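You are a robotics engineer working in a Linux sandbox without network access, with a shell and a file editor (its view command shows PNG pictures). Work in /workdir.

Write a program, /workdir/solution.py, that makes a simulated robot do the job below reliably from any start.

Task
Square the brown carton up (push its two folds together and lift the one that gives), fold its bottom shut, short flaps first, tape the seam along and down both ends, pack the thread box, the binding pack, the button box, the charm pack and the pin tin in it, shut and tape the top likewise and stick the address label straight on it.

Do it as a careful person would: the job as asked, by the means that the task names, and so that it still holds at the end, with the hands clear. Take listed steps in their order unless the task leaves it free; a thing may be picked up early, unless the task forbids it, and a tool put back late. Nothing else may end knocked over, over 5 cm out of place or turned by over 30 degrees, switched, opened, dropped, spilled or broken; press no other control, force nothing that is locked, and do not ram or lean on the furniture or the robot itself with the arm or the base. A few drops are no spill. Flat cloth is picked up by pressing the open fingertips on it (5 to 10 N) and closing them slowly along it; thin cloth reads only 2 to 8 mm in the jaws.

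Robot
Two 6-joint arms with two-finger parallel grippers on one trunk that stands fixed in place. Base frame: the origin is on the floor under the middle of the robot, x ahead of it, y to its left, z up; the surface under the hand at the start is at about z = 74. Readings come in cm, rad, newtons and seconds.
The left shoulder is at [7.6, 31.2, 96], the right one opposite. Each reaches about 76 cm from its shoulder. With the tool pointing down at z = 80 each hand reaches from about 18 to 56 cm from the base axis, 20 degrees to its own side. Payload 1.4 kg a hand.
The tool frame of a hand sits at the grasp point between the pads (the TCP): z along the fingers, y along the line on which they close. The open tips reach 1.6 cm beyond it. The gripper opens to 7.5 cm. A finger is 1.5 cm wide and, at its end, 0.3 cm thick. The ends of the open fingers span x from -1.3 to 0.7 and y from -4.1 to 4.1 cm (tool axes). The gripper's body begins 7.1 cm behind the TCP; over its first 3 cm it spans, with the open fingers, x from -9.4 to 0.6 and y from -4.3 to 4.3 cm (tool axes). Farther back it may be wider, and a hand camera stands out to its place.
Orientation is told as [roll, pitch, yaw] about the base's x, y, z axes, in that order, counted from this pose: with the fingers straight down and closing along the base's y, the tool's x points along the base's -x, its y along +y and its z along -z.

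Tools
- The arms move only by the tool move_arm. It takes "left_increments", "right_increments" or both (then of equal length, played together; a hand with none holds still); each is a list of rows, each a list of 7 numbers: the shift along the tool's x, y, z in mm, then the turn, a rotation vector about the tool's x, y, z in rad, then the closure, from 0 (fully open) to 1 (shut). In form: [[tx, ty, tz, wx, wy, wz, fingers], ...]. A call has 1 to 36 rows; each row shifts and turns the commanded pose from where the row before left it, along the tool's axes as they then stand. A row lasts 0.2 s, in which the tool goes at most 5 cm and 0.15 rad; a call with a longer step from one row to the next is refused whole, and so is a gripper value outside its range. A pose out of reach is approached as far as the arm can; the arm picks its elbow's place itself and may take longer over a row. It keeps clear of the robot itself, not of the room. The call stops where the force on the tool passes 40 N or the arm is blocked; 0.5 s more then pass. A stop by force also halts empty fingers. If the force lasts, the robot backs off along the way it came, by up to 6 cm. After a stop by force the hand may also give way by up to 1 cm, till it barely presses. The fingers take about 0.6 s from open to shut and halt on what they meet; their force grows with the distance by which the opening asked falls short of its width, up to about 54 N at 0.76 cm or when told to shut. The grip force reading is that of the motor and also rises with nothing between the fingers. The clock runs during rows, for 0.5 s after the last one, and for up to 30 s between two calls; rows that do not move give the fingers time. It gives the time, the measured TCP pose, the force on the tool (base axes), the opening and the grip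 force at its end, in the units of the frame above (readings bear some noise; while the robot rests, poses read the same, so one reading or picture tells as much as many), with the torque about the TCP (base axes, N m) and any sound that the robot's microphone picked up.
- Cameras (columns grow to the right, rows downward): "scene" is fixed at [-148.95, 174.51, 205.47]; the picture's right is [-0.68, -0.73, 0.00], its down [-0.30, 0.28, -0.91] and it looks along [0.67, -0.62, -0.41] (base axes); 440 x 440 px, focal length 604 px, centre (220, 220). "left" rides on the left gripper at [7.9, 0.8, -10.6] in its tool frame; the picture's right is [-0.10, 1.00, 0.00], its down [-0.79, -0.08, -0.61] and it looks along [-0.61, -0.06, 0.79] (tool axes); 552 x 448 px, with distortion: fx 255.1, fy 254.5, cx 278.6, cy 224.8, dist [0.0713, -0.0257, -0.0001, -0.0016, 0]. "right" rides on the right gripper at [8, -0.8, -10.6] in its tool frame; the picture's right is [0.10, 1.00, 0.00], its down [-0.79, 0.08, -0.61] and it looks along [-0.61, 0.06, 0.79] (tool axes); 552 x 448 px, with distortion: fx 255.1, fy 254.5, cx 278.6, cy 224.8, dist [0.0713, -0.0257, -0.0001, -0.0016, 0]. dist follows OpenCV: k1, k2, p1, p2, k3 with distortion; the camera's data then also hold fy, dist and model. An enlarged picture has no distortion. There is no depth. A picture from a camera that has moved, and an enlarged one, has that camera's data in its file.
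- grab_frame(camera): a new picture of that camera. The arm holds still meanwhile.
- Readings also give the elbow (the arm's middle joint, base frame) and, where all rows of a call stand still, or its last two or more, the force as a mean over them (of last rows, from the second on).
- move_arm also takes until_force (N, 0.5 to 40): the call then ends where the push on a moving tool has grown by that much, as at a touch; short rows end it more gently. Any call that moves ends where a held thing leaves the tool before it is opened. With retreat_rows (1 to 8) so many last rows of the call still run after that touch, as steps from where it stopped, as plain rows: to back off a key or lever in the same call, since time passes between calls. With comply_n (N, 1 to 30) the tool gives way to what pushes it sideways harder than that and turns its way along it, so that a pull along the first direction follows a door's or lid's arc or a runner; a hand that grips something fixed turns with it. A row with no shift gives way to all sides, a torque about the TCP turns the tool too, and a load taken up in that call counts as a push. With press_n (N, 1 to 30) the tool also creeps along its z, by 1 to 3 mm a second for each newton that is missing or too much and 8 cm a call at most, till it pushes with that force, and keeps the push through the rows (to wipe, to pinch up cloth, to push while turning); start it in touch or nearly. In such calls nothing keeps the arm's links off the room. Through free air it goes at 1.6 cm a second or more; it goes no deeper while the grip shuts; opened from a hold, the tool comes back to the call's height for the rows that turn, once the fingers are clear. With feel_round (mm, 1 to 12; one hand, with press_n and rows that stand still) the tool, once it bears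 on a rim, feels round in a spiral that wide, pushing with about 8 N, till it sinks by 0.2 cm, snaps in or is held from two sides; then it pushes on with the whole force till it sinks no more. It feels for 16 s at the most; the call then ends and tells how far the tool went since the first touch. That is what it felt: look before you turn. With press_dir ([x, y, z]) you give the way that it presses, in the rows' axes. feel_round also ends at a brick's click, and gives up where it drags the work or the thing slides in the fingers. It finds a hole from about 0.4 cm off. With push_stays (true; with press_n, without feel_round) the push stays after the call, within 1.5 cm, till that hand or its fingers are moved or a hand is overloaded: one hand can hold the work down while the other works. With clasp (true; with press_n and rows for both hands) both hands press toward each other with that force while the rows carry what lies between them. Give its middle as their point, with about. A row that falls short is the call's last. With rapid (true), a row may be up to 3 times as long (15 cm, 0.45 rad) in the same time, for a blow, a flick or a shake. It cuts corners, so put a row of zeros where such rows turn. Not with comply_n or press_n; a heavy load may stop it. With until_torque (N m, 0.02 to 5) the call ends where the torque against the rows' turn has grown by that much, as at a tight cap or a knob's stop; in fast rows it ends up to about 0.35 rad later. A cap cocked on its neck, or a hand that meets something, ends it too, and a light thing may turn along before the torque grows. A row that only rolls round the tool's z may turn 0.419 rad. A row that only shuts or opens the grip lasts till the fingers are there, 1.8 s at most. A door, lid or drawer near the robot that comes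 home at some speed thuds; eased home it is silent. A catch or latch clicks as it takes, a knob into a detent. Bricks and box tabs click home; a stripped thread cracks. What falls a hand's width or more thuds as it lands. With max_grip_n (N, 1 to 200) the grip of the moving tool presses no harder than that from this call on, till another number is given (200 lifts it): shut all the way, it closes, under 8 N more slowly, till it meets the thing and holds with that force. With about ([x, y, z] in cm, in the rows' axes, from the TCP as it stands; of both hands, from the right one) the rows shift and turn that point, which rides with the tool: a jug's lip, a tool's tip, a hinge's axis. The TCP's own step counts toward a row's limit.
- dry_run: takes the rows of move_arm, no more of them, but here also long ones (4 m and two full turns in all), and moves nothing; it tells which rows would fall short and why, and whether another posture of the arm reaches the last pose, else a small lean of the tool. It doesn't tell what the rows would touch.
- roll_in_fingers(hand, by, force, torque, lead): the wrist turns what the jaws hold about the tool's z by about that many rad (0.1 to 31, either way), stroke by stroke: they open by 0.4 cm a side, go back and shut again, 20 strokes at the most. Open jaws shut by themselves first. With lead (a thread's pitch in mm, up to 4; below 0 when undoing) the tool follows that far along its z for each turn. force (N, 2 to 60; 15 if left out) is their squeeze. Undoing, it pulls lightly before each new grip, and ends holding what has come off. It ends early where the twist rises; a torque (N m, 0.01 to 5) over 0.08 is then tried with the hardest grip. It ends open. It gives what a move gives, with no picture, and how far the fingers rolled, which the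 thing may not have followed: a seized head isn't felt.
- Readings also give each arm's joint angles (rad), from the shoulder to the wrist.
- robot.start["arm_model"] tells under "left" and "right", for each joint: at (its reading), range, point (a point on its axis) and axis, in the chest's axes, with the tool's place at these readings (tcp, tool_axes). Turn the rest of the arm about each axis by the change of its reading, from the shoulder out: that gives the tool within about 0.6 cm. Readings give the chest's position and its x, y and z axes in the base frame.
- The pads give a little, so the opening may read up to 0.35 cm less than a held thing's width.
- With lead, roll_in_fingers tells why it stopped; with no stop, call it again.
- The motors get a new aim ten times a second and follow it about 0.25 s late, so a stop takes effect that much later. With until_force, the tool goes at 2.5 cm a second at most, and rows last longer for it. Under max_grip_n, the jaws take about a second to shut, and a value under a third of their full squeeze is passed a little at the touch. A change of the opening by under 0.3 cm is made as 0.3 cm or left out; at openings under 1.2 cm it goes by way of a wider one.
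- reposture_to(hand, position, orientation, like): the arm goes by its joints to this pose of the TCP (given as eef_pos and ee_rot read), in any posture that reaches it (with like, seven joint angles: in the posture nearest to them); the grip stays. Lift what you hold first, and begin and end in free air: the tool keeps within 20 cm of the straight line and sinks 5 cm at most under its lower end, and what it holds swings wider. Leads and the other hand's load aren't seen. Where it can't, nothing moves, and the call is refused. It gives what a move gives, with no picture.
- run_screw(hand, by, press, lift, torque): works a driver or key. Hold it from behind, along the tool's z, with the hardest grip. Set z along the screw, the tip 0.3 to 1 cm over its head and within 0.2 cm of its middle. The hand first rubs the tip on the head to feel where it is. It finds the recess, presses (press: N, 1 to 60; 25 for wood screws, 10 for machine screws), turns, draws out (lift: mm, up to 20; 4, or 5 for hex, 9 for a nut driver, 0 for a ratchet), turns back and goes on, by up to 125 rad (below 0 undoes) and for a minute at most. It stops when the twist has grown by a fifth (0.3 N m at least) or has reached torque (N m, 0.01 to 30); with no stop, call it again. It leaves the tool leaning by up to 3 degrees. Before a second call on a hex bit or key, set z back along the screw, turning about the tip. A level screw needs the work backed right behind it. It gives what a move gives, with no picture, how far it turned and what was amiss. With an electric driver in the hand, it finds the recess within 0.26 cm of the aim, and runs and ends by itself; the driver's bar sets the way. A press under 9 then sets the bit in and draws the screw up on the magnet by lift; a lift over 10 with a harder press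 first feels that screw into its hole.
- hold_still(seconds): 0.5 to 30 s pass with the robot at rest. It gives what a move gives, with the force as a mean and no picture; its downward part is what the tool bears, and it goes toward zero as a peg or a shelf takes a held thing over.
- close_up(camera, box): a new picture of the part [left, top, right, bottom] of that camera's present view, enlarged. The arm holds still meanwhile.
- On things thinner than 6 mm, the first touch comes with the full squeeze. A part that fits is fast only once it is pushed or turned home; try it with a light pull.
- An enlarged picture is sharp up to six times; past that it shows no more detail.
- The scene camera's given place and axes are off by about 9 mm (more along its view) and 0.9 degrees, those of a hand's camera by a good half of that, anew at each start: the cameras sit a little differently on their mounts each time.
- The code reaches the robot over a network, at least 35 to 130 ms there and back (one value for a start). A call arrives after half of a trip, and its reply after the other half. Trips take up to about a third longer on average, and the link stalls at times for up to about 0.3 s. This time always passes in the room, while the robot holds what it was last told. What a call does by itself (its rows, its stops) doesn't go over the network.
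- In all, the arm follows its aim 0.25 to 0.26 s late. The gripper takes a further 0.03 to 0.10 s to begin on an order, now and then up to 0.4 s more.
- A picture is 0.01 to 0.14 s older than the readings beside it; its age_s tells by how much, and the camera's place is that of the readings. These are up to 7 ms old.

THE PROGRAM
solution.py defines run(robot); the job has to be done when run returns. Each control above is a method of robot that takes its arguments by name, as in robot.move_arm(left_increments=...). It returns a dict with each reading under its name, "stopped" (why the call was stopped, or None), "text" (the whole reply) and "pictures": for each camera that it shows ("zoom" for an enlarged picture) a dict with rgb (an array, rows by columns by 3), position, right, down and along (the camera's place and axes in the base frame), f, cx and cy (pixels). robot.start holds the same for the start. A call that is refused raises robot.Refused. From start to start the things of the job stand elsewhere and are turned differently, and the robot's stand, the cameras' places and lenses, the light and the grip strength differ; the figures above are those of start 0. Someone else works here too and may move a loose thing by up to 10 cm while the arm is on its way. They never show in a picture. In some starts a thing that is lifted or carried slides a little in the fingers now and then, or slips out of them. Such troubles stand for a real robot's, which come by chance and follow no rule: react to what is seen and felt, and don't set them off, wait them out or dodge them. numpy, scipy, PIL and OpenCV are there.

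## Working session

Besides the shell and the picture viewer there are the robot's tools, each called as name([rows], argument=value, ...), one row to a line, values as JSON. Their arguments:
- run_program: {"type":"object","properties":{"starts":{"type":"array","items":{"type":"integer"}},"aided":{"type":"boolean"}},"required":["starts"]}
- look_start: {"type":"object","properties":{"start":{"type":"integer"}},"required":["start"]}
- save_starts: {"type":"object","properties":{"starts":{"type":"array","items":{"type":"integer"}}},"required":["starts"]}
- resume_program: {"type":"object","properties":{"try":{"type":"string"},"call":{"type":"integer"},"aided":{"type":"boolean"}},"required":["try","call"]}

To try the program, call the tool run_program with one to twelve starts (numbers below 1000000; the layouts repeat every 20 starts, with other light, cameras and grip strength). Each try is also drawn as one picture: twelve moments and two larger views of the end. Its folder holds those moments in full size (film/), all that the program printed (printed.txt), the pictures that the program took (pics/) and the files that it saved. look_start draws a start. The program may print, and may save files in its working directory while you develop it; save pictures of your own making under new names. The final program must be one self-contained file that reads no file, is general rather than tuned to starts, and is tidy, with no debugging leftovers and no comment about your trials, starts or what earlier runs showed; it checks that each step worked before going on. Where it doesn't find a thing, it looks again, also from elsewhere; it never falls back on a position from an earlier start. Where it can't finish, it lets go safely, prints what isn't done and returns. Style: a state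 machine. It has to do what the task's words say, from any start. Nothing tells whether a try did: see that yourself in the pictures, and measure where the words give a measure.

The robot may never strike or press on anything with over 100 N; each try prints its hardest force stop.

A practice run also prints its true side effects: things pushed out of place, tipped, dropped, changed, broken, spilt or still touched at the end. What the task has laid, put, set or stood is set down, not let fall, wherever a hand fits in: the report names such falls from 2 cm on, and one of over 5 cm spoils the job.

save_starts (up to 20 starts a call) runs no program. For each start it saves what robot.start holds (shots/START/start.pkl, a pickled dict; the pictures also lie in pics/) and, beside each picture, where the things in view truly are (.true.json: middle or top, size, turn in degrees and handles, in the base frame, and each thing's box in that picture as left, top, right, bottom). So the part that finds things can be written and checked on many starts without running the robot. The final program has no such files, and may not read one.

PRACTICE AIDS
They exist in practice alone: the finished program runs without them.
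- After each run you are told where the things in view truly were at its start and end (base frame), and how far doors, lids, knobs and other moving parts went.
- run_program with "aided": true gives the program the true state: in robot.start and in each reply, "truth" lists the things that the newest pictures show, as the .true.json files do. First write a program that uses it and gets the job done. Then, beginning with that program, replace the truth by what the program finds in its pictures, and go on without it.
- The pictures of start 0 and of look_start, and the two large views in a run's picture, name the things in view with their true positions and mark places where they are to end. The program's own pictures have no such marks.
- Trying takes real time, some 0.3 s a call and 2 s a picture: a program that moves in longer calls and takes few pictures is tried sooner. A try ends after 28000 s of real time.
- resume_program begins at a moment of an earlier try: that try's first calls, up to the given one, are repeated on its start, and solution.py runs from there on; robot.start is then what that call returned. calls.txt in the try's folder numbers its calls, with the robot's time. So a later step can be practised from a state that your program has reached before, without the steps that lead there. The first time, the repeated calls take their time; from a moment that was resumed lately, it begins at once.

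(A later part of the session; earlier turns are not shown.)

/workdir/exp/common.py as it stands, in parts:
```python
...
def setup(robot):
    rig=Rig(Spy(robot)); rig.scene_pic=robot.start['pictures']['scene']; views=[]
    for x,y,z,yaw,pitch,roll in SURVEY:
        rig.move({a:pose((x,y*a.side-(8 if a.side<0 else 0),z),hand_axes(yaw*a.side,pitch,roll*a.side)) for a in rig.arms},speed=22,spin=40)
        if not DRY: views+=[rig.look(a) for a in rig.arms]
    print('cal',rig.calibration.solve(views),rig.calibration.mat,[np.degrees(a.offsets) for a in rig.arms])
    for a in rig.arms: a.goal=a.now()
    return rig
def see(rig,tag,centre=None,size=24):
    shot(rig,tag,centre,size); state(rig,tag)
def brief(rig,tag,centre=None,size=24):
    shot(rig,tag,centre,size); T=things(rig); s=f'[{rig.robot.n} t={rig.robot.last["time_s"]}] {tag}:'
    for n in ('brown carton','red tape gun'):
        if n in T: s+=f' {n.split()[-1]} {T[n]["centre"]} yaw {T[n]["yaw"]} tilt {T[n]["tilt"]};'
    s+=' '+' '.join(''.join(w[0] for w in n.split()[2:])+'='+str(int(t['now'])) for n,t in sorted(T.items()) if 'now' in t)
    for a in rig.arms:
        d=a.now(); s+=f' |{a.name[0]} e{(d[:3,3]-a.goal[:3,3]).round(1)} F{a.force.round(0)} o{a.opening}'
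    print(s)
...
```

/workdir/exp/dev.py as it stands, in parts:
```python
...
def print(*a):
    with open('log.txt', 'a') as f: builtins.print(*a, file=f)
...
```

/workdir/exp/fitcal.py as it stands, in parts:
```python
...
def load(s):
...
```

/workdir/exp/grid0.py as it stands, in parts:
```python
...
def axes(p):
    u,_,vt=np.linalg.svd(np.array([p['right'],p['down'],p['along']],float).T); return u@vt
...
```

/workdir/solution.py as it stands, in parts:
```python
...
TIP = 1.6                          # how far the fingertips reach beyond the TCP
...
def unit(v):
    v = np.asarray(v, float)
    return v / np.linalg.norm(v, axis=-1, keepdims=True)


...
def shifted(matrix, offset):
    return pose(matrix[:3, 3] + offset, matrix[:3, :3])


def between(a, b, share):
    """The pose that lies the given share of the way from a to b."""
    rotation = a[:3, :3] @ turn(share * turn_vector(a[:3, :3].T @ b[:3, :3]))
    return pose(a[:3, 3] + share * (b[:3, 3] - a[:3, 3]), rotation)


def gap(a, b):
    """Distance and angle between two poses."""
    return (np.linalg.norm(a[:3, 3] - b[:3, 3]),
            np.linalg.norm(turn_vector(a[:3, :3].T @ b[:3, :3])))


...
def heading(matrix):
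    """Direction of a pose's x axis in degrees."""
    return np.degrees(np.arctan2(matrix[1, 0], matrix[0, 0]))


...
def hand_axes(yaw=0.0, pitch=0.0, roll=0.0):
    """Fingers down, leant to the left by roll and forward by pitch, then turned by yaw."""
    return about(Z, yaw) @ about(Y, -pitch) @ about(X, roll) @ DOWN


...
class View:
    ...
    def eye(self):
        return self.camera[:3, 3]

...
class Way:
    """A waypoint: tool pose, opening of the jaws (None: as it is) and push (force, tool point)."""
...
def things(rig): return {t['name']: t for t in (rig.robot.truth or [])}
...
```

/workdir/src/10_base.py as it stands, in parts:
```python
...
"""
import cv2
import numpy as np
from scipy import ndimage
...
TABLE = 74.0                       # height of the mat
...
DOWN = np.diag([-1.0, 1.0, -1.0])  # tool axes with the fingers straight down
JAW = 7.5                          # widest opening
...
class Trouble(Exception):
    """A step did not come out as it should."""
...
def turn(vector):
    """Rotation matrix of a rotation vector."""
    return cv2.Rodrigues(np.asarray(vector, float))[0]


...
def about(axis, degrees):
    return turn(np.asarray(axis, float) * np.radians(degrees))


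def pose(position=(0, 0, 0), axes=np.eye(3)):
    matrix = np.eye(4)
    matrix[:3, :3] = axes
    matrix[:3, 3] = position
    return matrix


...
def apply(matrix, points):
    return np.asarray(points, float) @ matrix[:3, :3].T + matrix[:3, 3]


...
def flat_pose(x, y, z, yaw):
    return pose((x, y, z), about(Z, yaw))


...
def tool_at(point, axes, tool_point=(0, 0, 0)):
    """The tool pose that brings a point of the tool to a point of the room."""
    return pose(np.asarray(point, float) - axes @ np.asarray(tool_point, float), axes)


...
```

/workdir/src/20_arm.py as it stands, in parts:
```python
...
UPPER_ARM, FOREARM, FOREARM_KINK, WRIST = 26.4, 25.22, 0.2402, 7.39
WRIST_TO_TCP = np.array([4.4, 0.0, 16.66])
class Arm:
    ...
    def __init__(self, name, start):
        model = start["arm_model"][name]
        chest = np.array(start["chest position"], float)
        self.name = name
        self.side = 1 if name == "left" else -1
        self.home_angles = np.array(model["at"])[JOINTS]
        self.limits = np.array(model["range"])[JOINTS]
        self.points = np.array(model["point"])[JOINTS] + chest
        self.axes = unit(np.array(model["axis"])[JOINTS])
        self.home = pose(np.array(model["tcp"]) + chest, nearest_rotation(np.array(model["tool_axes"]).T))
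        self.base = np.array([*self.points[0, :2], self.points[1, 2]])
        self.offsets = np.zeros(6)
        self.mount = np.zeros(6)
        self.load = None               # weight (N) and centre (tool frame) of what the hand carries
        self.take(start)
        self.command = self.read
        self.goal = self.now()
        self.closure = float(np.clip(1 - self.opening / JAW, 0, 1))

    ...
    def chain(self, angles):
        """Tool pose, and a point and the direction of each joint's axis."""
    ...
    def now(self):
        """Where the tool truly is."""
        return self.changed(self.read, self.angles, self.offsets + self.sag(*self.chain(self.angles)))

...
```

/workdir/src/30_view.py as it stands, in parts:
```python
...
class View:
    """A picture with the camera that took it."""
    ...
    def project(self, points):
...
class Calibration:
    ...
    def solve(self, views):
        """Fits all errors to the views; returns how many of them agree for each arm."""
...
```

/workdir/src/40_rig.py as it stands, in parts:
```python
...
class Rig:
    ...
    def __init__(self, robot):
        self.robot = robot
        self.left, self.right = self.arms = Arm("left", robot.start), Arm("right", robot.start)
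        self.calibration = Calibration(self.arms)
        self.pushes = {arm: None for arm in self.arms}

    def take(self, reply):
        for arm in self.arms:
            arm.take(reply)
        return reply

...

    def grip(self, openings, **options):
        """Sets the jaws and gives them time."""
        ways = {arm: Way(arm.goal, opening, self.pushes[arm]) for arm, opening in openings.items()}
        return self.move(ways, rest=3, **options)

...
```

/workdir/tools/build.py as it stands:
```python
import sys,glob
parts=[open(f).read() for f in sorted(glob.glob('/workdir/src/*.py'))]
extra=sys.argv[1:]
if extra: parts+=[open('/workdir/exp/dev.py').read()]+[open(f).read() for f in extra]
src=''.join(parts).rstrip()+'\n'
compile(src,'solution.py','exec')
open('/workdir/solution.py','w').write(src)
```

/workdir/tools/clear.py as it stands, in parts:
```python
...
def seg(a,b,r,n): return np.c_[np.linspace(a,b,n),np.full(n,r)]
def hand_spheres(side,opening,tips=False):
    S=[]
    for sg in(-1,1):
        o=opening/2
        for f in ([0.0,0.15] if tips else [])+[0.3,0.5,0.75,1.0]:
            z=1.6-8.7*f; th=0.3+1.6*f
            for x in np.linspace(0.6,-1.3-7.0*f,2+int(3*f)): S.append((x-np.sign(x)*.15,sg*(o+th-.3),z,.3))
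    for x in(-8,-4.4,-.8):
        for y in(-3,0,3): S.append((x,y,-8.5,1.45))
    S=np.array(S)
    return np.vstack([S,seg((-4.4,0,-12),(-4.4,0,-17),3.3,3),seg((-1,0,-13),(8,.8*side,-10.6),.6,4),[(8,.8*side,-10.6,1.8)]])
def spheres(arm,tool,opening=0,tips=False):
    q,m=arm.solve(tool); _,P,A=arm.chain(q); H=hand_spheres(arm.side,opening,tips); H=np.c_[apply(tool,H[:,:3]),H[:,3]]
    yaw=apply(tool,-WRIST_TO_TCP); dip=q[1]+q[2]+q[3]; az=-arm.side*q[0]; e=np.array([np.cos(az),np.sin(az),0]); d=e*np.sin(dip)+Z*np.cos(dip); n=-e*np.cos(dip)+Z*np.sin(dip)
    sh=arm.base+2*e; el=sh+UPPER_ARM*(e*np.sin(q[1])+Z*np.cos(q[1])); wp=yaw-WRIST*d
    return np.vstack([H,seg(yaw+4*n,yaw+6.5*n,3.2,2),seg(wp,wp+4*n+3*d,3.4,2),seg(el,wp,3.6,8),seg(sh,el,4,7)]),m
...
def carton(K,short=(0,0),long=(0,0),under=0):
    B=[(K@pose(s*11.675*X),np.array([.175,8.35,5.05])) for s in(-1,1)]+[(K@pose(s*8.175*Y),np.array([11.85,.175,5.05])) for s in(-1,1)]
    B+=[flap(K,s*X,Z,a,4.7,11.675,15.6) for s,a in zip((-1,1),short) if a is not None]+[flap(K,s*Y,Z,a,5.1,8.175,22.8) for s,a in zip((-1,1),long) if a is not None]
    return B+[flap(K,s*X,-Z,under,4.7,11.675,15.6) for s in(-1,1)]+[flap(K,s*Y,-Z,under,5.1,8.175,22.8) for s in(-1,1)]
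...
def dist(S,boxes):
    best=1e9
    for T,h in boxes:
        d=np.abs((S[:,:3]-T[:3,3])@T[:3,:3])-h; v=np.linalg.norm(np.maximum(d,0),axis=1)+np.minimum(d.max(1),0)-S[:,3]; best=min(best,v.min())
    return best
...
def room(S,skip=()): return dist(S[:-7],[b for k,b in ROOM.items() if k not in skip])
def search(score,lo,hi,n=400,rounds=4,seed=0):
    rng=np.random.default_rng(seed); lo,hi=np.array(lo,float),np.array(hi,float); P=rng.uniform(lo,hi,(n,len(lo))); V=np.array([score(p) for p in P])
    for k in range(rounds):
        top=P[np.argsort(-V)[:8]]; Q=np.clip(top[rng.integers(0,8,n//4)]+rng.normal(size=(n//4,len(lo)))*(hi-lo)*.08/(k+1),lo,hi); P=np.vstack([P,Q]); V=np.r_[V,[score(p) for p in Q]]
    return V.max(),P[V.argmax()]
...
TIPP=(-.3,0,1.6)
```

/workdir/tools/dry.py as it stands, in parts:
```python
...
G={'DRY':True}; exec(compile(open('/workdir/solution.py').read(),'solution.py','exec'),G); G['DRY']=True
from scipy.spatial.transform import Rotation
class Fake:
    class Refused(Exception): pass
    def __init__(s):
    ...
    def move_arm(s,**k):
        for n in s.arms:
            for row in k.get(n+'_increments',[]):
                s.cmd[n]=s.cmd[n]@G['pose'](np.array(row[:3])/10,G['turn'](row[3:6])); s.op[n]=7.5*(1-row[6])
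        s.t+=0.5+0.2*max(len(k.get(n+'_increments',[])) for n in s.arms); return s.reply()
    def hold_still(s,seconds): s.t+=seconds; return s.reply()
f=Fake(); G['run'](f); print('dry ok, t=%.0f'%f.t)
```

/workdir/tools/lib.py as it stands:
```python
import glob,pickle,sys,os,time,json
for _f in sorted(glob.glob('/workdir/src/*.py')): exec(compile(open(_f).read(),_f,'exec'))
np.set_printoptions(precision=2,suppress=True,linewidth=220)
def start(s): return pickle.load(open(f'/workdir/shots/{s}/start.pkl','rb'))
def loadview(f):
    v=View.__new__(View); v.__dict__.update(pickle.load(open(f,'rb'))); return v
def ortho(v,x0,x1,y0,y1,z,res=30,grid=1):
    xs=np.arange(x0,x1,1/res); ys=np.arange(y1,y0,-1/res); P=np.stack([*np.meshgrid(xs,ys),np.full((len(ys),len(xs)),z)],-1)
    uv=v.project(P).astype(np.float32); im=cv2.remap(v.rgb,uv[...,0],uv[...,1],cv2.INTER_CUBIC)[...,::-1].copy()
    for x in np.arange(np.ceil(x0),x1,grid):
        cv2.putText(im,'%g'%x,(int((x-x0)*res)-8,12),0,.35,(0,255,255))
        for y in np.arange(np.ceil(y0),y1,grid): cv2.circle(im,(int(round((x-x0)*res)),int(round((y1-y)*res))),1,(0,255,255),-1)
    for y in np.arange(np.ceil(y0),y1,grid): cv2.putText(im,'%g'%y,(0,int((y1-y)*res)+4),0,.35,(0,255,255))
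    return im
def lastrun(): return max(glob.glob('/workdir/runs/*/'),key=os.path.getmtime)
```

```bash
cd /workdir && cat > /tmp/s4.py <<'EOF'
exec(open('/workdir/tools/clear.py').read())
def clasp_tool(K,s,spin,alpha):
    ax=about(X,spin)@about(Y,s*alpha)@about(Z,0)@DOWN   # camera toward -x
    return ax
def test(arm,K,spin,alpha,flip,op=6.5,open_top=True):
    s=arm.side; ax=K[:3,:3]@about(X,spin)@about(Y,s*alpha)@about(Z,180*flip)@DOWN
    tool=tool_at(apply(K,(s*11.85,0,0)),ax,TIPP); m=arm.solve(tool)[1]
    if m<0: return -9
    S,m=spheres(arm,tool,op); return min(m*10,dist(S,carton(K))+1,room(S),3)
import itertools
def table(arm,K,name):
    print(name,arm.name)
    for flip in(0,1):
        for alpha in(20,35,50,65,80):
            row=[test(arm,K,sp,alpha,flip) for sp in range(-180,180,15)]
            if max(row)>1: print(f' flip{flip} a{alpha}',''.join('.' if v<0 else str(int(v)) for v in row))
lying=pose((39.5,-8.5,82.4),np.array([Y,-Z,-X]).T)
print('spin -180..165 step 15; tool from +z_K at spin 0, from -y_K at spin 90')
for arm in(L,R):
    table(arm,lying,'lying')
    for psi in (110,130):
        table(arm,flat_pose(44,-11,87.1,psi),f'up87 {psi}')
    table(arm,flat_pose(44,-11,79.5,130),'up79 130')
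EOF
python3 /tmp/s4.py
```

```text
spin -180..165 step 15; tool from +z_K at spin 0, from -y_K at spin 90
lying left
 flip0 a35 ...............0000010..
 flip0 a50 ...............0100000..
 flip1 a35 ................01110...
 flip1 a65 ...............11000000.
up87 110 left
 flip1 a65 ........11111111111.....
 flip1 a80 .........011112221......
up87 130 left
 flip1 a35 .......00.......010.....
 flip1 a65 .........111111111......
 flip1 a80 ..........011110........
up79 130 left
 flip1 a65 ..........0111100.......
lying right
 flip0 a35 ................01110...
 flip0 a65 .............00000110...
 flip1 a35 ...............011111...
 flip1 a50 ..............2222221...
 flip1 a65 .............12222221...
up87 110 right
 flip0 a35 .......10...............
 flip1 a35 .......111.00...........
 flip1 a50 ......012221............
up87 130 right
 flip1 a35 ......0111..............
up79 130 right
```

```bash
cd /workdir
cat > src/60_steps.py <<'EOF'


# ---------------------------------------------------------------- the carton

LENGTH, WIDTH, HEIGHT = 23.7, 16.7, 10.1   # outside of the walls
CARD, FLAP = 0.35, 8.0
SHORT_HINGE, LONG_HINGE = 4.7, 5.1         # above the middle of the walls
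LID = LONG_HINGE + CARD                    # outer face of the shut flaps
FINGERTIP = np.array([-0.3, 0.0, TIP])
STATION = (43.5, -10.0, 130.0)             # where and how turned the carton is worked on


def lean_axes(frame, along=0.0, across=0.0, yaw=0.0):
    """Fingers down, with the wrist leant toward the frame's x by along and toward its y by across."""
    return frame[:3, :3] @ about(X, -across) @ about(Y, along) @ about(Z, yaw) @ DOWN


def level(frame):
    """The level frame at the same place with the same heading."""
    return flat_pose(*frame[:3, 3], heading(frame))


def touch(frame, point, axes, force=None, opening=None):
    """A waypoint with the fingertips at a point of a frame, pushing with a force in its axes."""
    push = None if force is None else (frame[:3, :3] @ np.asarray(force, float), FINGERTIP)
    return Way(tool_at(apply(frame, point), axes, FINGERTIP), opening, push)


def clasp_ways(rig, frame, spin, squeeze, clear=0.0, rise=0.0):
    """Both hands at the end walls: the left with two tips that turn the carton, the right as a pivot."""
    reach = LENGTH / 2 + clear
    left = lean_axes(frame, 65, -spin, 180)
    right = lean_axes(frame, -42, 55, 180)
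    return {rig.left: touch(frame, (reach + 0.3, 0, rise), left, (-squeeze, 0, 0), 6.5),
            rig.right: touch(frame, (-reach - 0.3, 0, rise), right, (squeeze, 0, 0), 0)}


def together(steps):
    return {arm: [step[arm] for step in steps] for arm in steps[0]}
EOF
python3 - <<'EOF'
s=open('/workdir/tools/dry.py').read()
s=s.replace("from scipy.spatial.transform import Rotation\n","from scipy.spatial.transform import Rotation\nC={}; exec(open('/workdir/tools/clear.py').read(),C)\n")
s=s.replace('''        for n in s.arms:
            for row in k.get(n+'_increments',[]):
                s.cmd[n]=s.cmd[n]@G['pose'](np.array(row[:3])/10,G['turn'](row[3:6])); s.op[n]=7.5*(1-row[6])
''','''        for n in s.arms:
            for row in k.get(n+'_increments',[]):
                s.cmd[n]=s.cmd[n]@G['pose'](np.array(row[:3])/10,G['turn'](row[3:6])); s.op[n]=7.5*(1-row[6])
''')
s=s.replace("f=Fake();","""rows0=G['Rig'].rows; SEEN={}
def rows(self,arm,ways,counts):
    r=rows0(self,arm,ways,counts); SEEN[arm.name]=r[1]; return r
G['Rig'].rows=rows; move0=G['Rig'].move
def move(self,paths,*a,**k):
    SEEN.clear(); before={x.name:(None,x.goal,None,x.closure) for x in self.arms}; r=move0(self,paths,*a,**k); n=max(len(v) for v in SEEN.values()); w={}
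    for i in range(n):
        S={}
        for x in self.arms:
            st=SEEN[x.name][i] if x.name in SEEN else before[x.name]; S[x.name],m=C['spheres'](x,st[1],7.5*(1-st[3]))
            if x.name=='right' and getattr(self,'gun_in_tool',None) is not None: S['right']=np.vstack([C['gun_spheres'](st[1]@self.gun_in_tool),S['right']])
            if x.name in SEEN:
                w[x.name+' reach']=min(w.get(x.name+' reach',9),m*10)
                for key,b in C['ROOM'].items(): w[x.name+' '+key]=min(w.get(x.name+' '+key,9),C['dist'](S[x.name][:-7],[b]))
        w['arms']=min(w.get('arms',9),C['apart'](S['left'],S['right'])-1)
    bad={k:round(float(v),1) for k,v in w.items() if v<0.8}
    if bad:
        import traceback; print('WARN',[(f.name,f.lineno) for f in traceback.extract_stack()[:-1] if f.filename=='solution.py'][-2:],bad)
    return r
G['Rig'].move=move
f=Fake();""")
open('/workdir/tools/dry.py','w').write(s)
EOF
cat > tools/b.sh <<'EOF'
#!/bin/bash
cd /workdir && python3 tools/build.py exp/common.py "$@" && python3 tools/dry.py > /tmp/dry.txt 2>&1; grep WARN /tmp/dry.txt | cut -c1-200 | tail -${N:-12}; grep -v WARN /tmp/dry.txt | grep -vE '^ +[~^]+$' | grep -E -A1 'in run|^Trouble|Error|dry ok' | cut -c1-220 | tail -5
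EOF
cat >> exp/common.py <<'EOF'
def true_frame(rig,guess):
    """frame of the carton from the truth, with the axes nearest to the guess's"""
    if DRY: return guess
    T=things(rig); c=np.array(T['brown carton']['centre']); u=about(Z,T['brown carton']['yaw'])@X; v=np.array(T['brown carton inside']['top'])-c
    best=None
    for sg in(1,-1):
        uu=u*sg; vv=v-uu*(v@uu); w=np.cross(uu,vv); zt=unit(-4.5*vv-8.1*w); n=np.cross(uu,zt)
        for A in(np.array([uu,n,np.cross(uu,n)]).T,):
            for F in(np.eye(3),np.diag([1.,-1,-1]),np.diag([-1.,-1,1]),np.diag([-1.,1,-1])):
                K=pose(c+8.175*n,A@F); d=gap(K,guess); d=d[0]+10*d[1]
                if best is None or d<best[0]: best=(d,K)
    return best[1]
def square(rig):
    L,R=rig.arms
    aL=hand_axes(0,0,-45);aR=hand_axes(0,0,0);tl=(-.1,0,1.6);tr=(-.1,0,0.6);x=39.5
    rig.move({L:[Way(tool_at((x,5,80),aL,tl),0),tool_at((x,4.3,74.2),aL,tl)],R:[Way(tool_at((x,-37.5,84),aR,tl),0),tool_at((x,-37.5,74.2),aR,tl)]})
    def at(th,f,roll=0,steep=None,tr=tr):
        t=np.radians(th);fold=np.array([x,-20.2-15.9*np.cos(t),74.4+15.9*np.sin(t)]);left=np.array([x,3.2,74.2]);d=unit(fold-left)
        dr=d if steep is None else np.array([0,-np.cos(np.radians(steep)),np.sin(np.radians(steep))])
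        return {L:Way(tool_at(left,aL,tl),push=(d*(1,1,0)*f-Z*2,tl)),R:Way(tool_at(fold,hand_axes(0,min(th*.27,-roll,33),roll),tr),push=(-dr*f,tr))}
    rig.move(together([at(th,f,tr=(-.1,0,1.1)) for th,f in((2,3),(5,16),(8,20),(12,18),(20,13))]),speed=4,spin=10)
    rig.move(together([at(th,f,r) for th,f,r in((30,9,0),(45,6,-10),(60,5,-20),(75,4,-30),(90,4,-40))]+[at(97,6,-45,70)]),speed=6,spin=20)
    rig.move({L:[shifted(L.goal,(0,5,6)),shifted(L.goal,(0,22,16))]})
    rig.move({R:[at(th,f,r,80)[R] for th,f,r in((105,6,-45),(120,5,-40),(135,4,-35))]},speed=6,spin=20); rig.robot.hold_still(seconds=6)
    rig.move({R:[at(th,f,-40,80)[R] for th,f in((120,1),(100,0),(85,0))]},speed=6,spin=20)
    rig.move({R:shifted(R.goal,(0,-5,6))})
EOF
cat > exp/e8.py <<'EOF'
def flip(rig,a,b,peak=91.0):
    rig.move(together([clasp_ways(rig,a,-45,0,5,9),clasp_ways(rig,a,-45,0,2.5)]))
    rig.move(together([clasp_ways(rig,a,-45,0),clasp_ways(rig,a,-45,7)]),speed=5); brief(rig,'clasp',a[:3,3],28)
    def at(share,z,f=7):
        k=between(a,b,share); k[2,3]=z; return clasp_ways(rig,k,-45+90*share,f)
    rig.move(together([at(0,a[2,3]+2),at(.2,peak-1.5),at(.4,peak)]),speed=8,spin=25); brief(rig,'mid',a[:3,3],28)
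    rig.move(together([at(.6,peak),at(.8,peak-.5),at(1,b[2,3]+2)]),speed=8,spin=25); brief(rig,'turned',b[:3,3],28)
    rig.move(at(1,b[2,3]-.3),speed=4)
    rig.move(together([at(1,b[2,3],0),clasp_ways(rig,b,45,0,3)]),speed=5); brief(rig,'free',b[:3,3],28)
def short_ways(rig,K,ang,r,extra,w=-2,lift=0):
    a=np.radians(ang); out={}
    for arm in rig.arms:
        s=arm.side; pt=(s*(11.675-r*np.sin(a)+(.4+lift)*np.cos(a)),w,SHORT_HINGE+r*np.cos(a)+(.4+lift)*np.sin(a))
        ax=K[:3,:3]@(about(Y,5+extra)@about(X,10)@about(Z,180) if s>0 else about(Y,-3-extra*.5)@about(X,-25)@about(Z,-15))@DOWN
        out[arm]=touch(K,pt,ax,opening=0)
    return out
def run(robot):
    rig=setup(robot);L,R=rig.arms
    square(rig); brief(rig,'squared',(40,-10,84),28)
    K=true_frame(rig,pose((39.5,-8.5,82.4),np.array([Y,-Z,-X]).T)); print(K)
    b=flat_pose(STATION[0],STATION[1],87.1,STATION[2])
    flip(rig,level(K),b)
    K=true_frame(rig,b); print(K)
    rig.move(together([clasp_ways(rig,b,20,0,6,8),short_ways(rig,K,0,6,35,lift=3)])); brief(rig,'ready',b[:3,3],28)
    for ang,r,extra in((0,6,35),(30,6,30),(60,6,20),(90,5,10),(115,4.5,3),(140,4,0)):
        rig.move(short_ways(rig,K,ang,r,extra),speed=6); 
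        if ang in(30,90,140): brief(rig,f'sh{ang}',b[:3,3],28)
    rig.robot.hold_still(seconds=3)
    rig.move(together([short_ways(rig,K,90,4,10),short_ways(rig,K,60,4,20,lift=5)]),speed=6); brief(rig,'off',b[:3,3],28)
    print(true_frame(rig,b))
EOF
tools/b.sh exp/e8.py
```

```text
WARN [('run', 661), ('setup', 591)] {'right reach': 0.8}
WARN [('run', 662), ('square', 633)] {'left items': -0.1}
WARN [('run', 662), ('square', 638)] {'left items': -0.1}
WARN [('run', 662), ('square', 639)] {'left items': -0.1}
WARN [('run', 662), ('square', 640)] {'left items': 0.6}
    f=Fake(); G['run'](f); print('dry ok, t=%.0f'%f.t)
  File "solution.py", line 665, in run
    flip(rig,level(K),b)
--
Trouble: the right hand cannot reach [ 52.9 -23.   87.9] [-0.18  1.36  0.46  1.58  0.45  0.13]
```

```bash
cd /workdir && cat > /tmp/s5.py <<'EOF'
exec(open('/workdir/tools/clear.py').read())
def lean_axes(frame, along=0.0, across=0.0, yaw=0.0): return frame[:3, :3] @ about(X, -across) @ about(Y, along) @ about(Z, yaw) @ DOWN
def score(p,c,psi):
    w=9
    for z,clear in((79.5,0),(79.5,2.5),(87,2.5),(91,0),(87,0)):
        K=flat_pose(*c,z,psi); tool=tool_at(apply(K,(-11.85-clear,p[3],p[4])),lean_axes(K,*p[:3]),TIPP); m=R.solve(tool)[1]
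        if m<0: return m-5
        S,m=spheres(R,tool,0); w=min(w,m*10,room(S),dist(S,[(K,np.array([11.85,13,13]))])+.5)
    return w
for c in((43.5,-10),(41,-8),(41,-12),(39,-10)):
    for psi in(120,130):
        v,p=search(lambda p:score(p,c,psi),(-60,10,0,0,0),(-20,90,360,.01,.01),n=400,rounds=5); print(c,psi,round(v,2),p.round(0))
EOF
python3 /tmp/s5.py; python3 - <<'EOF'
exec(open('/workdir/tools/lib.py').read())
for s in range(10):
    d=json.load(open(f'/workdir/shots/{s}/pics/000_scene.true.json')); d=d if isinstance(d,list) else d['things']
    for n in('left','right'):
        e=json.load(open(f'/workdir/shots/{s}/pics/000_{n}.true.json')); d+=e if isinstance(e,list) else e['things']
    T={t['name']:t for t in d}; print(s,[(T[n]['centre'][:2],T[n]['yaw']) for n in('brown carton','red tape gun','address label','order board') if n in T])
EOF
```

```text
(43.5, -10) 120 1.74 [-46.  52. 270.   0.   0.]
(43.5, -10) 130 1.41 [-38.  42. 270.   0.   0.]
(41, -8) 120 1.97 [-52.  47. 269.   0.   0.]
(41, -8) 130 1.61 [-43.  44. 270.   0.   0.]
(41, -12) 120 1.9 [-50.  41.  90.   0.   0.]
(41, -12) 130 1.54 [-41.  37.  91.   0.   0.]
(39, -10) 120 1.98 [-53.  39.  91.   0.   0.]
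(39, -10) 130 1.69 [-45.  52. 270.   0.   0.]
0 [([44.8, -47.2], 2.0), ([60.0, -30.3], -102.0), ([48.4, 20.2], -103.0)]
1 [([37.0, -10.2], -81.0), ([62.3, -30.8], -81.0)]
2 [([41.9, -9.5], -107.0), ([62.1, -31.2], -104.0), ([47.4, 20.0], -89.0)]
3 [([36.3, -10.1], -96.0), ([59.4, -30.1], -114.0)]
4 [([37.5, -6.2], -102.0), ([58.2, -29.9], -87.0), ([47.0, 20.5], -90.0)]
5 [([43.6, -6.7], -124.0), ([57.5, -28.7], -94.0), ([47.0, 20.5], -90.0)]
6 [([40.9, -4.7], -93.0), ([59.5, -32.8], -83.0)]
7 [([44.8, -47.3], -4.0), ([59.5, -30.1], -82.0), ([46.2, 19.3], -80.0)]
8 [([40.3, -9.4], -90.0), ([59.7, -29.4], -99.0)]
9 [([36.2, -6.3], -60.0), ([42.2, -48.0], 0.0), ([61.9, -31.2], -86.0), ([47.9, 22.8], -90.0)]
```

```bash
cd /workdir && sed -i 's/lean_axes(frame, -42, 55, 180)/lean_axes(frame, -40, 45, -90)/; s/STATION = (43.5, -10.0, 130.0) /STATION = (42.5, -10.0, 128.0) /' src/60_steps.py && tools/b.sh exp/e8.py
```

```text
WARN [('run', 661), ('setup', 591)] {'right reach': 0.8}
WARN [('run', 662), ('square', 633)] {'left items': -0.1}
WARN [('run', 662), ('square', 638)] {'left items': -0.1}
WARN [('run', 662), ('square', 639)] {'left items': -0.1}
WARN [('run', 662), ('square', 640)] {'left items': 0.6}
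    f=Fake(); G['run'](f); print('dry ok, t=%.0f'%f.t)
  File "solution.py", line 667, in run
    rig.move(together([clasp_ways(rig,b,20,0,6,8),short_ways(rig,K,0,6,35,lift=3)])); brief(rig,'ready',b[:3,3],28)
--
Trouble: the right hand cannot reach [ 52.5 -24.6  91.8] [-0.14  1.04  0.67  1.57  0.58 -1.18]
```

```bash
cd /workdir && python3 - <<'EOF'
exec(open('/workdir/tools/lib.py').read())
ims=[]
for s in (16,12,13,8,9,19,1,4):
    v=View(start(s)['pictures']['scene']); k=2.0
    im=cv2.resize(v.rgb[...,::-1],None,fx=k,fy=k,interpolation=cv2.INTER_CUBIC)
    def wire(c,size,col):
        c=np.array(c,float);h=np.array(size)/2
        P=np.array([[a,b,d] for a in(-1,1) for b in(-1,1) for d in(-1,1)])*h+c; uv=((v.project(P)+.5)*k).astype(int)
        for i in range(8):
            for j in range(i):
                if bin(i^j).count('1')==1: cv2.line(im,tuple(uv[i]),tuple(uv[j]),col,1)
    wire((2,0,87.5),(26,76,9),(0,255,255)); wire((76,0,90),(20,44,32),(255,0,255))
    c=((v.project(np.array([40,0,90.])))*k).astype(int); c=np.clip(c,[250,190],[880-250,880-190]); ims.append(im[c[1]-190:c[1]+190,c[0]-250:c[0]+250])
cv2.imwrite('v/b.png',np.vstack([np.hstack(ims[:4]),np.hstack(ims[4:])]))
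EOF
```

```text
(no output)
```

View /workdir/v/b.png

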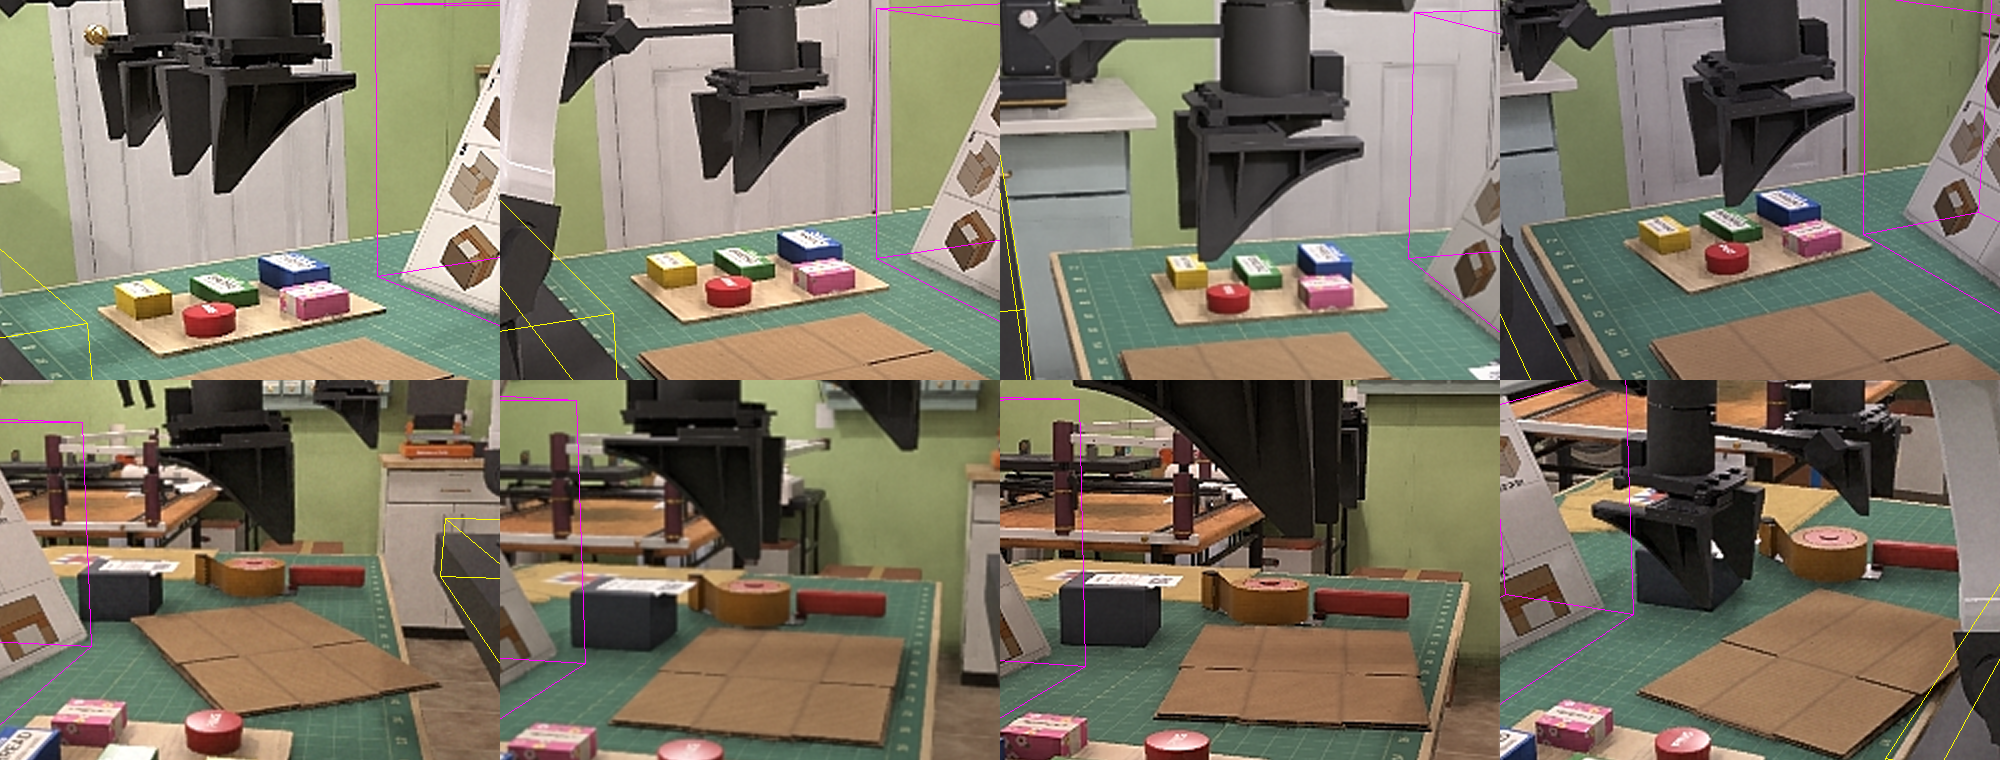

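```bash
cd /workdir && cat > src/25_space.py <<'EOF'


# ---------------------------------------------------------------- room to move

def beads(start, end, radius, count):
    """A row of spheres (x, y, z, radius)."""
    return np.c_[np.linspace(start, end, count), np.full(count, radius)]


def carried(matrix, spheres):
    return np.c_[apply(matrix, spheres[:, :3]), spheres[:, 3]]


def block(frame, size, centre=(0, 0, 0)):
    """A box: its pose and half its size."""
    return frame @ pose(centre), np.asarray(size, float) / 2


def hand_spheres(side, opening):
    rows = [beads((-4.4, 0, -12), (-4.4, 0, -17), 3.3, 3), beads((-1, 0, -13), (6, 0.6 * side, -11), 0.6, 3),
            [(8, 0.8 * side, -10.6, 1.8)]]
    rows += [beads((-7.6, y, -8.4), (-1.0, y, -8.4), 1.6, 3) for y in (-2.8, 0, 2.8)]
    for up, front, thickness in ((0.3, -0.9, 0.3), (1.5, -2.1, 0.6), (3, -3.4, 0.9), (5, -5.4, 1.4), (7, -9.4, 1.8)):
        for sign in (-1, 1):
            y = sign * (opening / 2 + thickness - 0.3)
            rows.append(beads((0.3, y, TIP - up), (front + 0.3, y, TIP - up), 0.3, 2 + int(-front / 2.5)))
    return np.vstack(rows)


def body(arm, tool, opening):
    """Spheres that cover an arm and what it carries, or None where it cannot take the pose."""
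    angles, room = arm.solve(tool)
    if room < 0.02:
        return None
    outward = turn(-arm.side * angles[0] * Z) @ X
    dip = angles[1:4].sum()
    ahead, back = outward * np.sin(dip) + Z * np.cos(dip), Z * np.sin(dip) - outward * np.cos(dip)
    elbow = arm.base + 2 * outward + UPPER_ARM * (outward * np.sin(angles[1]) + Z * np.cos(angles[1]))
    knuckle = apply(tool, -WRIST_TO_TCP)
    wrist = knuckle - WRIST * ahead
    hand = np.vstack([hand_spheres(arm.side, round(opening, 1)), arm.cargo])
    return np.vstack([carried(tool, hand), beads(knuckle + 4 * back, knuckle + 6.5 * back, 3.2, 2),
                      beads(wrist, wrist + 4 * back + 3 * ahead, 3.4, 2), beads(elbow, wrist, 3.6, 7),
                      beads(elbow, (elbow + arm.base) / 2, 4.0, 4)])


def distance_to_blocks(spheres, blocks):
    frames, halves = np.array([b[0] for b in blocks]), np.array([b[1] for b in blocks])
    beyond = np.abs((spheres[None, :, :3] - frames[:, None, :3, 3]) @ frames[:, :3, :3]) - halves[:, None]
    outside = np.linalg.norm(np.maximum(beyond, 0), axis=2) + np.minimum(beyond.max(2), 0)
    return (outside - spheres[:, 3]).min()


def distance_between(a, b):
    return (cdist(a[:, :3], b[:, :3]) - a[:, 3:] - b[:, 3]).min()


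FURNITURE = [block(np.eye(4), (80, 200, 20), (63, 0, TABLE - 10)),              # table
             block(np.eye(4), (25, 76, 9), (1.5, 0, 87.5)),                     # plate that bears the arms
             block(np.eye(4), (10, 10, 80), (0, 0, 130)),                       # mast
             block(pose((66, 0, TABLE), about(Y, 20)), (20, 44, 34), (10, 0, 17))]  # instruction board
EOF
python3 - <<'EOF'
s=open('/workdir/src/10_base.py').read()
s=s.replace("from scipy.spatial.transform","from scipy.spatial.distance import cdist\nfrom scipy.spatial.transform").replace("import cv2\n","from functools import lru_cache\n\nimport cv2\n")
open('/workdir/src/10_base.py','w').write(s)
s=open('/workdir/src/25_space.py').read()
s=s.replace("def hand_spheres(","@lru_cache(maxsize=None)\ndef hand_spheres(")
open('/workdir/src/25_space.py','w').write(s)
s=open('/workdir/src/20_arm.py').read()
s=s.replace("        self.take(start)\n","        self.cargo = np.zeros((0, 4))  # spheres that cover it\n        self.take(start)\n")
open('/workdir/src/20_arm.py','w').write(s)
s=open('/workdir/src/40_rig.py').read()
s=s.replace("        self.pushes = {arm: None for arm in self.arms}\n","""        self.pushes = {arm: None for arm in self.arms}
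        self.things = {}               # the blocks that cover each thing on the table
        self.random = np.random.default_rng(0)
""")
s=s.replace("    def grip(self","""    def other(self, arm):
        return self.right if arm is self.left else self.left

    def clearance(self, arm, tool, opening, skip=()):
        \"\"\"How far an arm at a pose stays from everything, the other arm included.\"\"\"
        spheres = body(arm, tool, opening)
        if spheres is None:
            return -10.0
        blocks = FURNITURE + [b for name, blocks in self.things.items() if name not in skip for b in blocks]
        least = distance_to_blocks(spheres, blocks)
        other = self.other(arm)
        others = None if "other arm" in skip else body(other, other.goal, JAW * (1 - other.closure))
        return least if others is None else min(least, distance_between(spheres, others) - 1.0)

    def route(self, arm, goal, opening, margin=2.0):
        \"\"\"Tool poses that lead an arm round everything to a goal, or None.\"\"\"
        ends = [arm.goal, goal]
        start, end = (np.clip(arm.solve(tool)[0], *(arm.limits + (0.03, -0.03)).T) for tool in ends)
        rooms = [self.clearance(arm, tool, opening) for tool in ends]

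        def leg(a, b):
            count = 1 + int(max(np.abs(b - a) * (20, 20, 18, 11, 9, 7)))
            tools = [arm.chain(a + (b - a) * share)[0] for share in np.arange(1, count + 1) / count]
            for index in self.random.permutation(count):
                tool = tools[index]
                near = [max(room, -1.0) - 0.4 + 0.15 * gap(tool, at)[0] for room, at in zip(rooms, ends)]
                if self.clearance(arm, tool, opening) < min(margin, *near):
                    return None
            return tools

        def lifted(tool, spread):
            offset = self.random.normal(size=3) * spread + Z * self.random.uniform(0, 3 * spread)
            angles, room = arm.solve(shifted(tool, offset - tool[:3, 2] * self.random.uniform(0, 2 * spread)))
            return np.clip(angles, *(arm.limits + (0.1, -0.1)).T)

        direct = leg(start, end)
        if direct is not None:
            return direct[:-1] + [goal]
        trees = [[(start, [])], [(end, [])]]
        for attempt in range(240):
            tree, facing = trees[attempt % 2], trees[1 - attempt % 2]
            origin, way = tree[self.random.integers(len(tree)) if attempt % 4 > 1 else 0]
            via = lifted(arm.chain(origin)[0], 2.0 + attempt / 40)
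            if attempt > 20 and attempt % 3 == 0:
                via = via + self.random.uniform(0, 0.6) * (arm.home_angles * (0, 1, 1, 1, 1, 0) - via)
            out = leg(origin, via)
            if out is None:
                continue
            tree.append((via, way + out))
            for meeting, rest in sorted(facing, key=lambda node: np.abs(node[0] - via).max())[:3]:
                across = leg(via, meeting)
                if across is not None:
                    tools = way + out + across[:-1] + rest[::-1]
                    return (tools if attempt % 2 == 0 else tools[::-1]) + [goal]
        return None

    def go(self, goals, speed=25.0):
        \"\"\"Takes the arms through free air to their waypoints, one after the other.\"\"\"
        waiting = {arm: way if isinstance(way, Way) else Way(way) for arm, way in goals.items()}
        while waiting:
            for arm, way in list(waiting.items()):
                opening = JAW * (1 - arm.closure)
                widest = arm.opening if len(arm.cargo) else max(opening, way.opening or 0.0)
                tools = self.route(arm, way.tool, widest)
                if tools is not None:
                    self.move({arm: [Way(tool) for tool in tools[:-1]] + [way]}, speed=speed, spin=42)
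                    del waiting[arm]
                    break
            else:
                raise Trouble("no free way for the %s hand" % next(iter(waiting)).name)

    def grip(self""")
open('/workdir/src/40_rig.py','w').write(s)
s=open('/workdir/src/60_steps.py').read()
s=s.replace("def level(frame):",'''def flap_block(frame, outward, up, degrees, length):
    """A flap on the wall that faces outward, bent inward by so many degrees."""
    short = abs(outward[0]) > 0.5
    hinge = outward * ((LENGTH if short else WIDTH) - CARD) / 2 + up * (SHORT_HINGE if short else LONG_HINGE)
    along = up * np.cos(np.radians(degrees)) - outward * np.sin(np.radians(degrees))
    edge = np.cross(outward, up)
    return block(frame @ pose(hinge, np.array([along, edge, np.cross(along, edge)]).T),
                 (FLAP, length, CARD), (FLAP / 2, 0, 0))


def carton_blocks(frame, short=0.0, long=0.0, under=0.0):
    """Walls and flaps of the squared carton; the frame's z points out of the end that is worked on."""
    blocks = []
    for sign in (-1, 1):
        blocks += [block(frame, (CARD, WIDTH, HEIGHT), sign * X * (LENGTH - CARD) / 2),
                   block(frame, (LENGTH, CARD, HEIGHT), sign * Y * (WIDTH - CARD) / 2)]
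        for up, short_bend, long_bend in ((Z, short, long), (-Z, under, under)):
            blocks += [flap_block(frame, sign * X, up, short_bend, WIDTH - 1),
                       flap_block(frame, sign * Y, up, long_bend, LENGTH - 1)]
    return blocks


def level(frame):''')
open('/workdir/src/60_steps.py','w').write(s)
s=open('/workdir/exp/common.py').read()
s=s.replace("    for a in rig.arms: a.goal=a.now()\n","""    for a in rig.arms: a.goal=a.now()
    rig.things={'feeder':[block(np.eye(4),(13,12,7.6),(62,-31,77.8))],'items':[block(np.eye(4),(23,20,3.7),(47,21,75.85))],'gun':[block(np.eye(4),(30.7,12.5,5.8),(44.9,-47,76.9))]}
""")
open('/workdir/exp/common.py','w').write(s)
s=open('/workdir/tools/dry.py').read()
i=s.index("rows0=G['Rig'].rows"); j=s.index("f=Fake();")
s=s[:i]+'''rows0=G['Rig'].rows; SEEN={}
def rows(self,arm,ways,counts):
    r=rows0(self,arm,ways,counts); SEEN[arm.name]=r[1]; return r
G['Rig'].rows=rows; move0=G['Rig'].move
def move(self,paths,*a,**k):
    SEEN.clear(); before={x.name:(None,x.goal,None,x.closure) for x in self.arms}; r=move0(self,paths,*a,**k); n=max(len(v) for v in SEEN.values()); w={}
    room={**{k:v for k,v in self.things.items() if k!='carton'},'plate':G['FURNITURE'][1:3],'board':G['FURNITURE'][3:]}
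    for i in range(n):
        S={}
        for x in self.arms:
            st=SEEN[x.name][i] if x.name in SEEN else before[x.name]; S[x.name]=G['body'](x,st[1],7.5*(1-st[3])); m=x.solve(st[1])[1]
            if x.name in SEEN:
                w[x.name+' reach']=min(w.get(x.name+' reach',9),m*10)
                if S[x.name] is not None:
                    for key,b in room.items(): w[x.name+' '+key]=min(w.get(x.name+' '+key,9),G['distance_to_blocks'](S[x.name],b))
                    if 'carton' in self.things:
                        T=S[x.name]; T=T[np.linalg.norm(T[:,:3]-st[1][:3,3],axis=1)>5.5]; w[x.name+' carton']=min(w.get(x.name+' carton',9),G['distance_to_blocks'](T,self.things['carton'])+.4)
        if all(v is not None for v in S.values()): w['arms']=min(w.get('arms',9),G['distance_between'](S['left'],S['right'])-.5)
    bad={k:round(float(v),1) for k,v in w.items() if v<0.6}
    if bad:
        import traceback; print('WARN',[(f.name,f.lineno) for f in traceback.extract_stack()[:-1] if f.filename=='solution.py'][-2:],bad)
    return r
G['Rig'].move=move
'''+s[j:]
s=s.replace("C={}; exec(open('/workdir/tools/clear.py').read(),C)\n","")
open('/workdir/tools/dry.py','w').write(s)
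s=open('/workdir/exp/e8.py').read()
s=s.replace("    rig.move(together([clasp_ways(rig,a,-45,0,5,9),clasp_ways(rig,a,-45,0,2.5)]))\n","    rig.go(clasp_ways(rig,a,-45,0,2.5)); del rig.things['carton']\n")
s=s.replace("clasp_ways(rig,b,45,0,3)","clasp_ways(rig,b,45,0,2.5)")
s=s.replace("    b=flat_pose(","    rig.things['carton']=carton_blocks(K)\n    b=flat_pose(")
s=s.replace("rig.move(together([clasp_ways(rig,b,20,0,6,8),short_ways(rig,K,0,6,35,lift=3)]));","rig.things['carton']=carton_blocks(K); rig.go(short_ways(rig,K,0,6,35,lift=3)); del rig.things['carton'];")
open('/workdir/exp/e8.py','w').write(s)
EOF
time tools/b.sh exp/e8.py
```

```text
WARN [('run', 824), ('square', 795)] {'left items': -0.0}
WARN [('run', 824), ('square', 800)] {'left items': -0.0}
WARN [('run', 824), ('square', 801)] {'left items': -0.0}
WARN [('run', 832)] {'arms': -0.3}
WARN [('run', 832)] {'arms': -0.4}
WARN [('run', 832)] {'arms': -0.1}
dry ok, t=82
real	0m1.145s
user	0m1.194s
sys	0m0.071s
```

```bash
cd /workdir && sed -i 's/about(Y,5+extra)@about(X,10)/about(Y,20+extra*.6)@about(X,10)/; s/about(Y,-3-extra\*.5)/about(Y,-10-extra*.4)/' exp/e8.py && N=3 tools/b.sh exp/e8.py
```

```text
WARN [('run', 824), ('square', 795)] {'left items': -0.0}
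WARN [('run', 824), ('square', 800)] {'left items': -0.0}
WARN [('run', 824), ('square', 801)] {'left items': -0.0}
dry ok, t=82
```

run_program(starts=[16], aided=true)

```text
start 16: the program ran to its end; ended at 100 s after 57 calls; force stops 0; side effects: kit board was pushed out of place; kit carton left bottom is still touched; picture: runs/013_start16/film.png
truly, at the start (base frame, cm): brown carton middle [39.5, -8.5, 74.2], turned -90.0 degrees; thread box middle [56.0, 25.0, 76.1], turned -90.0 degrees; brown carton inside top [35.0, -8.5, 82.3], turned -90.0 degrees; binding pack middle [47.0, 25.0, 75.6], turned -90.0 degrees; button box middle [38.0, 26.0, 75.9], turned -90.0 degrees; charm pack middle [53.0, 14.3, 75.8], turned -90.0 degrees; pin tin middle [41.0, 14.5, 75.7], turned -90.0 degrees; address label middle [59.9, -31.0, 81.5], turned -90.0 degrees; brown carton front bottom flap middle [30.4, -8.5, 74.2], turned to 0.0 degrees (shut 90.0, open 0.0); brown carton left bottom flap middle [30.8, -5.0, 74.8], turned to 0.0 degrees (shut 90.0, open 0.0); brown carton left wall middle [39.5, -5.0, 74.8], turned to 2.0 degrees (shut 90.0, open 0.0); brown carton back bottom flap middle [30.4, -24.5, 75.1], turned to 0.0 degrees (shut 90.0, open 0.0); order board middle [47.0, 20.5, 74.3], turned -90.0 degrees; brown carton back wall middle [39.5, -24.5, 75.1], turned to 178.0 degrees (shut 90.0, open 0.0); brown carton right bottom flap middle [30.8, -28.0, 74.5], turned to -0.0 degrees (shut 90.0, open 0.0); brown carton right wall middle [39.5, -28.0, 74.5], turned to 2.0 degrees (shut 90.0, open 0.0)
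truly, at the end (base frame, cm): brown carton middle [28.7, 8.6, 74.2], turned -74.0 degrees; thread box middle [56.5, 32.2, 76.1], turned -108.0 degrees; brown carton inside top [24.4, 7.4, 82.3], turned -74.0 degrees; binding pack middle [47.9, 34.8, 75.6], turned -107.0 degrees; button box middle [39.5, 38.1, 75.9], turned -107.0 degrees; charm pack middle [50.7, 23.0, 75.8], turned -107.0 degrees; pin tin middle [39.1, 26.0, 75.7], turned -106.0 degrees; address label middle [59.9, -31.0, 81.5], turned -90.0 degrees; brown carton back top flap middle [41.5, -2.6, 81.4], turned to 0.9 degrees (shut 90.0, open 0.0); brown carton left top flap middle [35.8, 15.3, 78.0], turned to 0.7 degrees (shut 90.0, open 0.0); brown carton front top flap middle [37.4, 11.2, 74.2], turned to 0.1 degrees (shut 90.0, open 0.0); brown carton right top flap middle [42.4, -6.9, 77.7], turned to -0.1 degrees (shut 90.0, open 0.0); brown carton back wall middle [32.7, -5.2, 81.5], turned to 154.3 degrees (shut 90.0, open 0.0); brown carton left wall middle [27.4, 12.8, 78.0], turned to 25.7 degrees (shut 90.0, open 0.0); brown carton right wall middle [34.0, -9.4, 77.7], turned to 25.7 degrees (shut 90.0, open 0.0); brown carton right bottom flap middle [25.6, -11.9, 77.7], turned to -0.0 degrees (shut 90.0, open 0.0)
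truly, parts that move: brown carton front bottom flap turns from 90 (shut) to 0 (open) degrees: 0 at the start, 0 to 0.2 on the way, 0.2 at the end; brown carton left bottom flap turns from 90 (shut) to 0 (open) degrees: 0 at the start, 0 to 0 on the way, 0 at the end; brown carton left wall turns from 90 (shut) to 0 (open) degrees: 2 at the start, 2 to 92.2 on the way, 25.7 at the end; brown carton back bottom flap turns from 90 (shut) to 0 (open) degrees: 0 at the start, 0 to 0 on the way, 0 at the end; brown carton back wall turns from 90 (shut) to 0 (open) degrees: 178 at the start, 45 to 178 on the way, 154.3 at the end; brown carton right bottom flap turns from 90 (shut) to 0 (open) degrees: -0 at the start, -0 to -0 on the way, -0 at the end; brown carton right wall turns from 90 (shut) to 0 (open) degrees: 2 at the start, 2 to 135 on the way, 25.7 at the end; brown carton right top flap turns from 90 (shut) to 0 (open) degrees: -0 at the start, -0.1 to -0 on the way, -0.1 at the end
```

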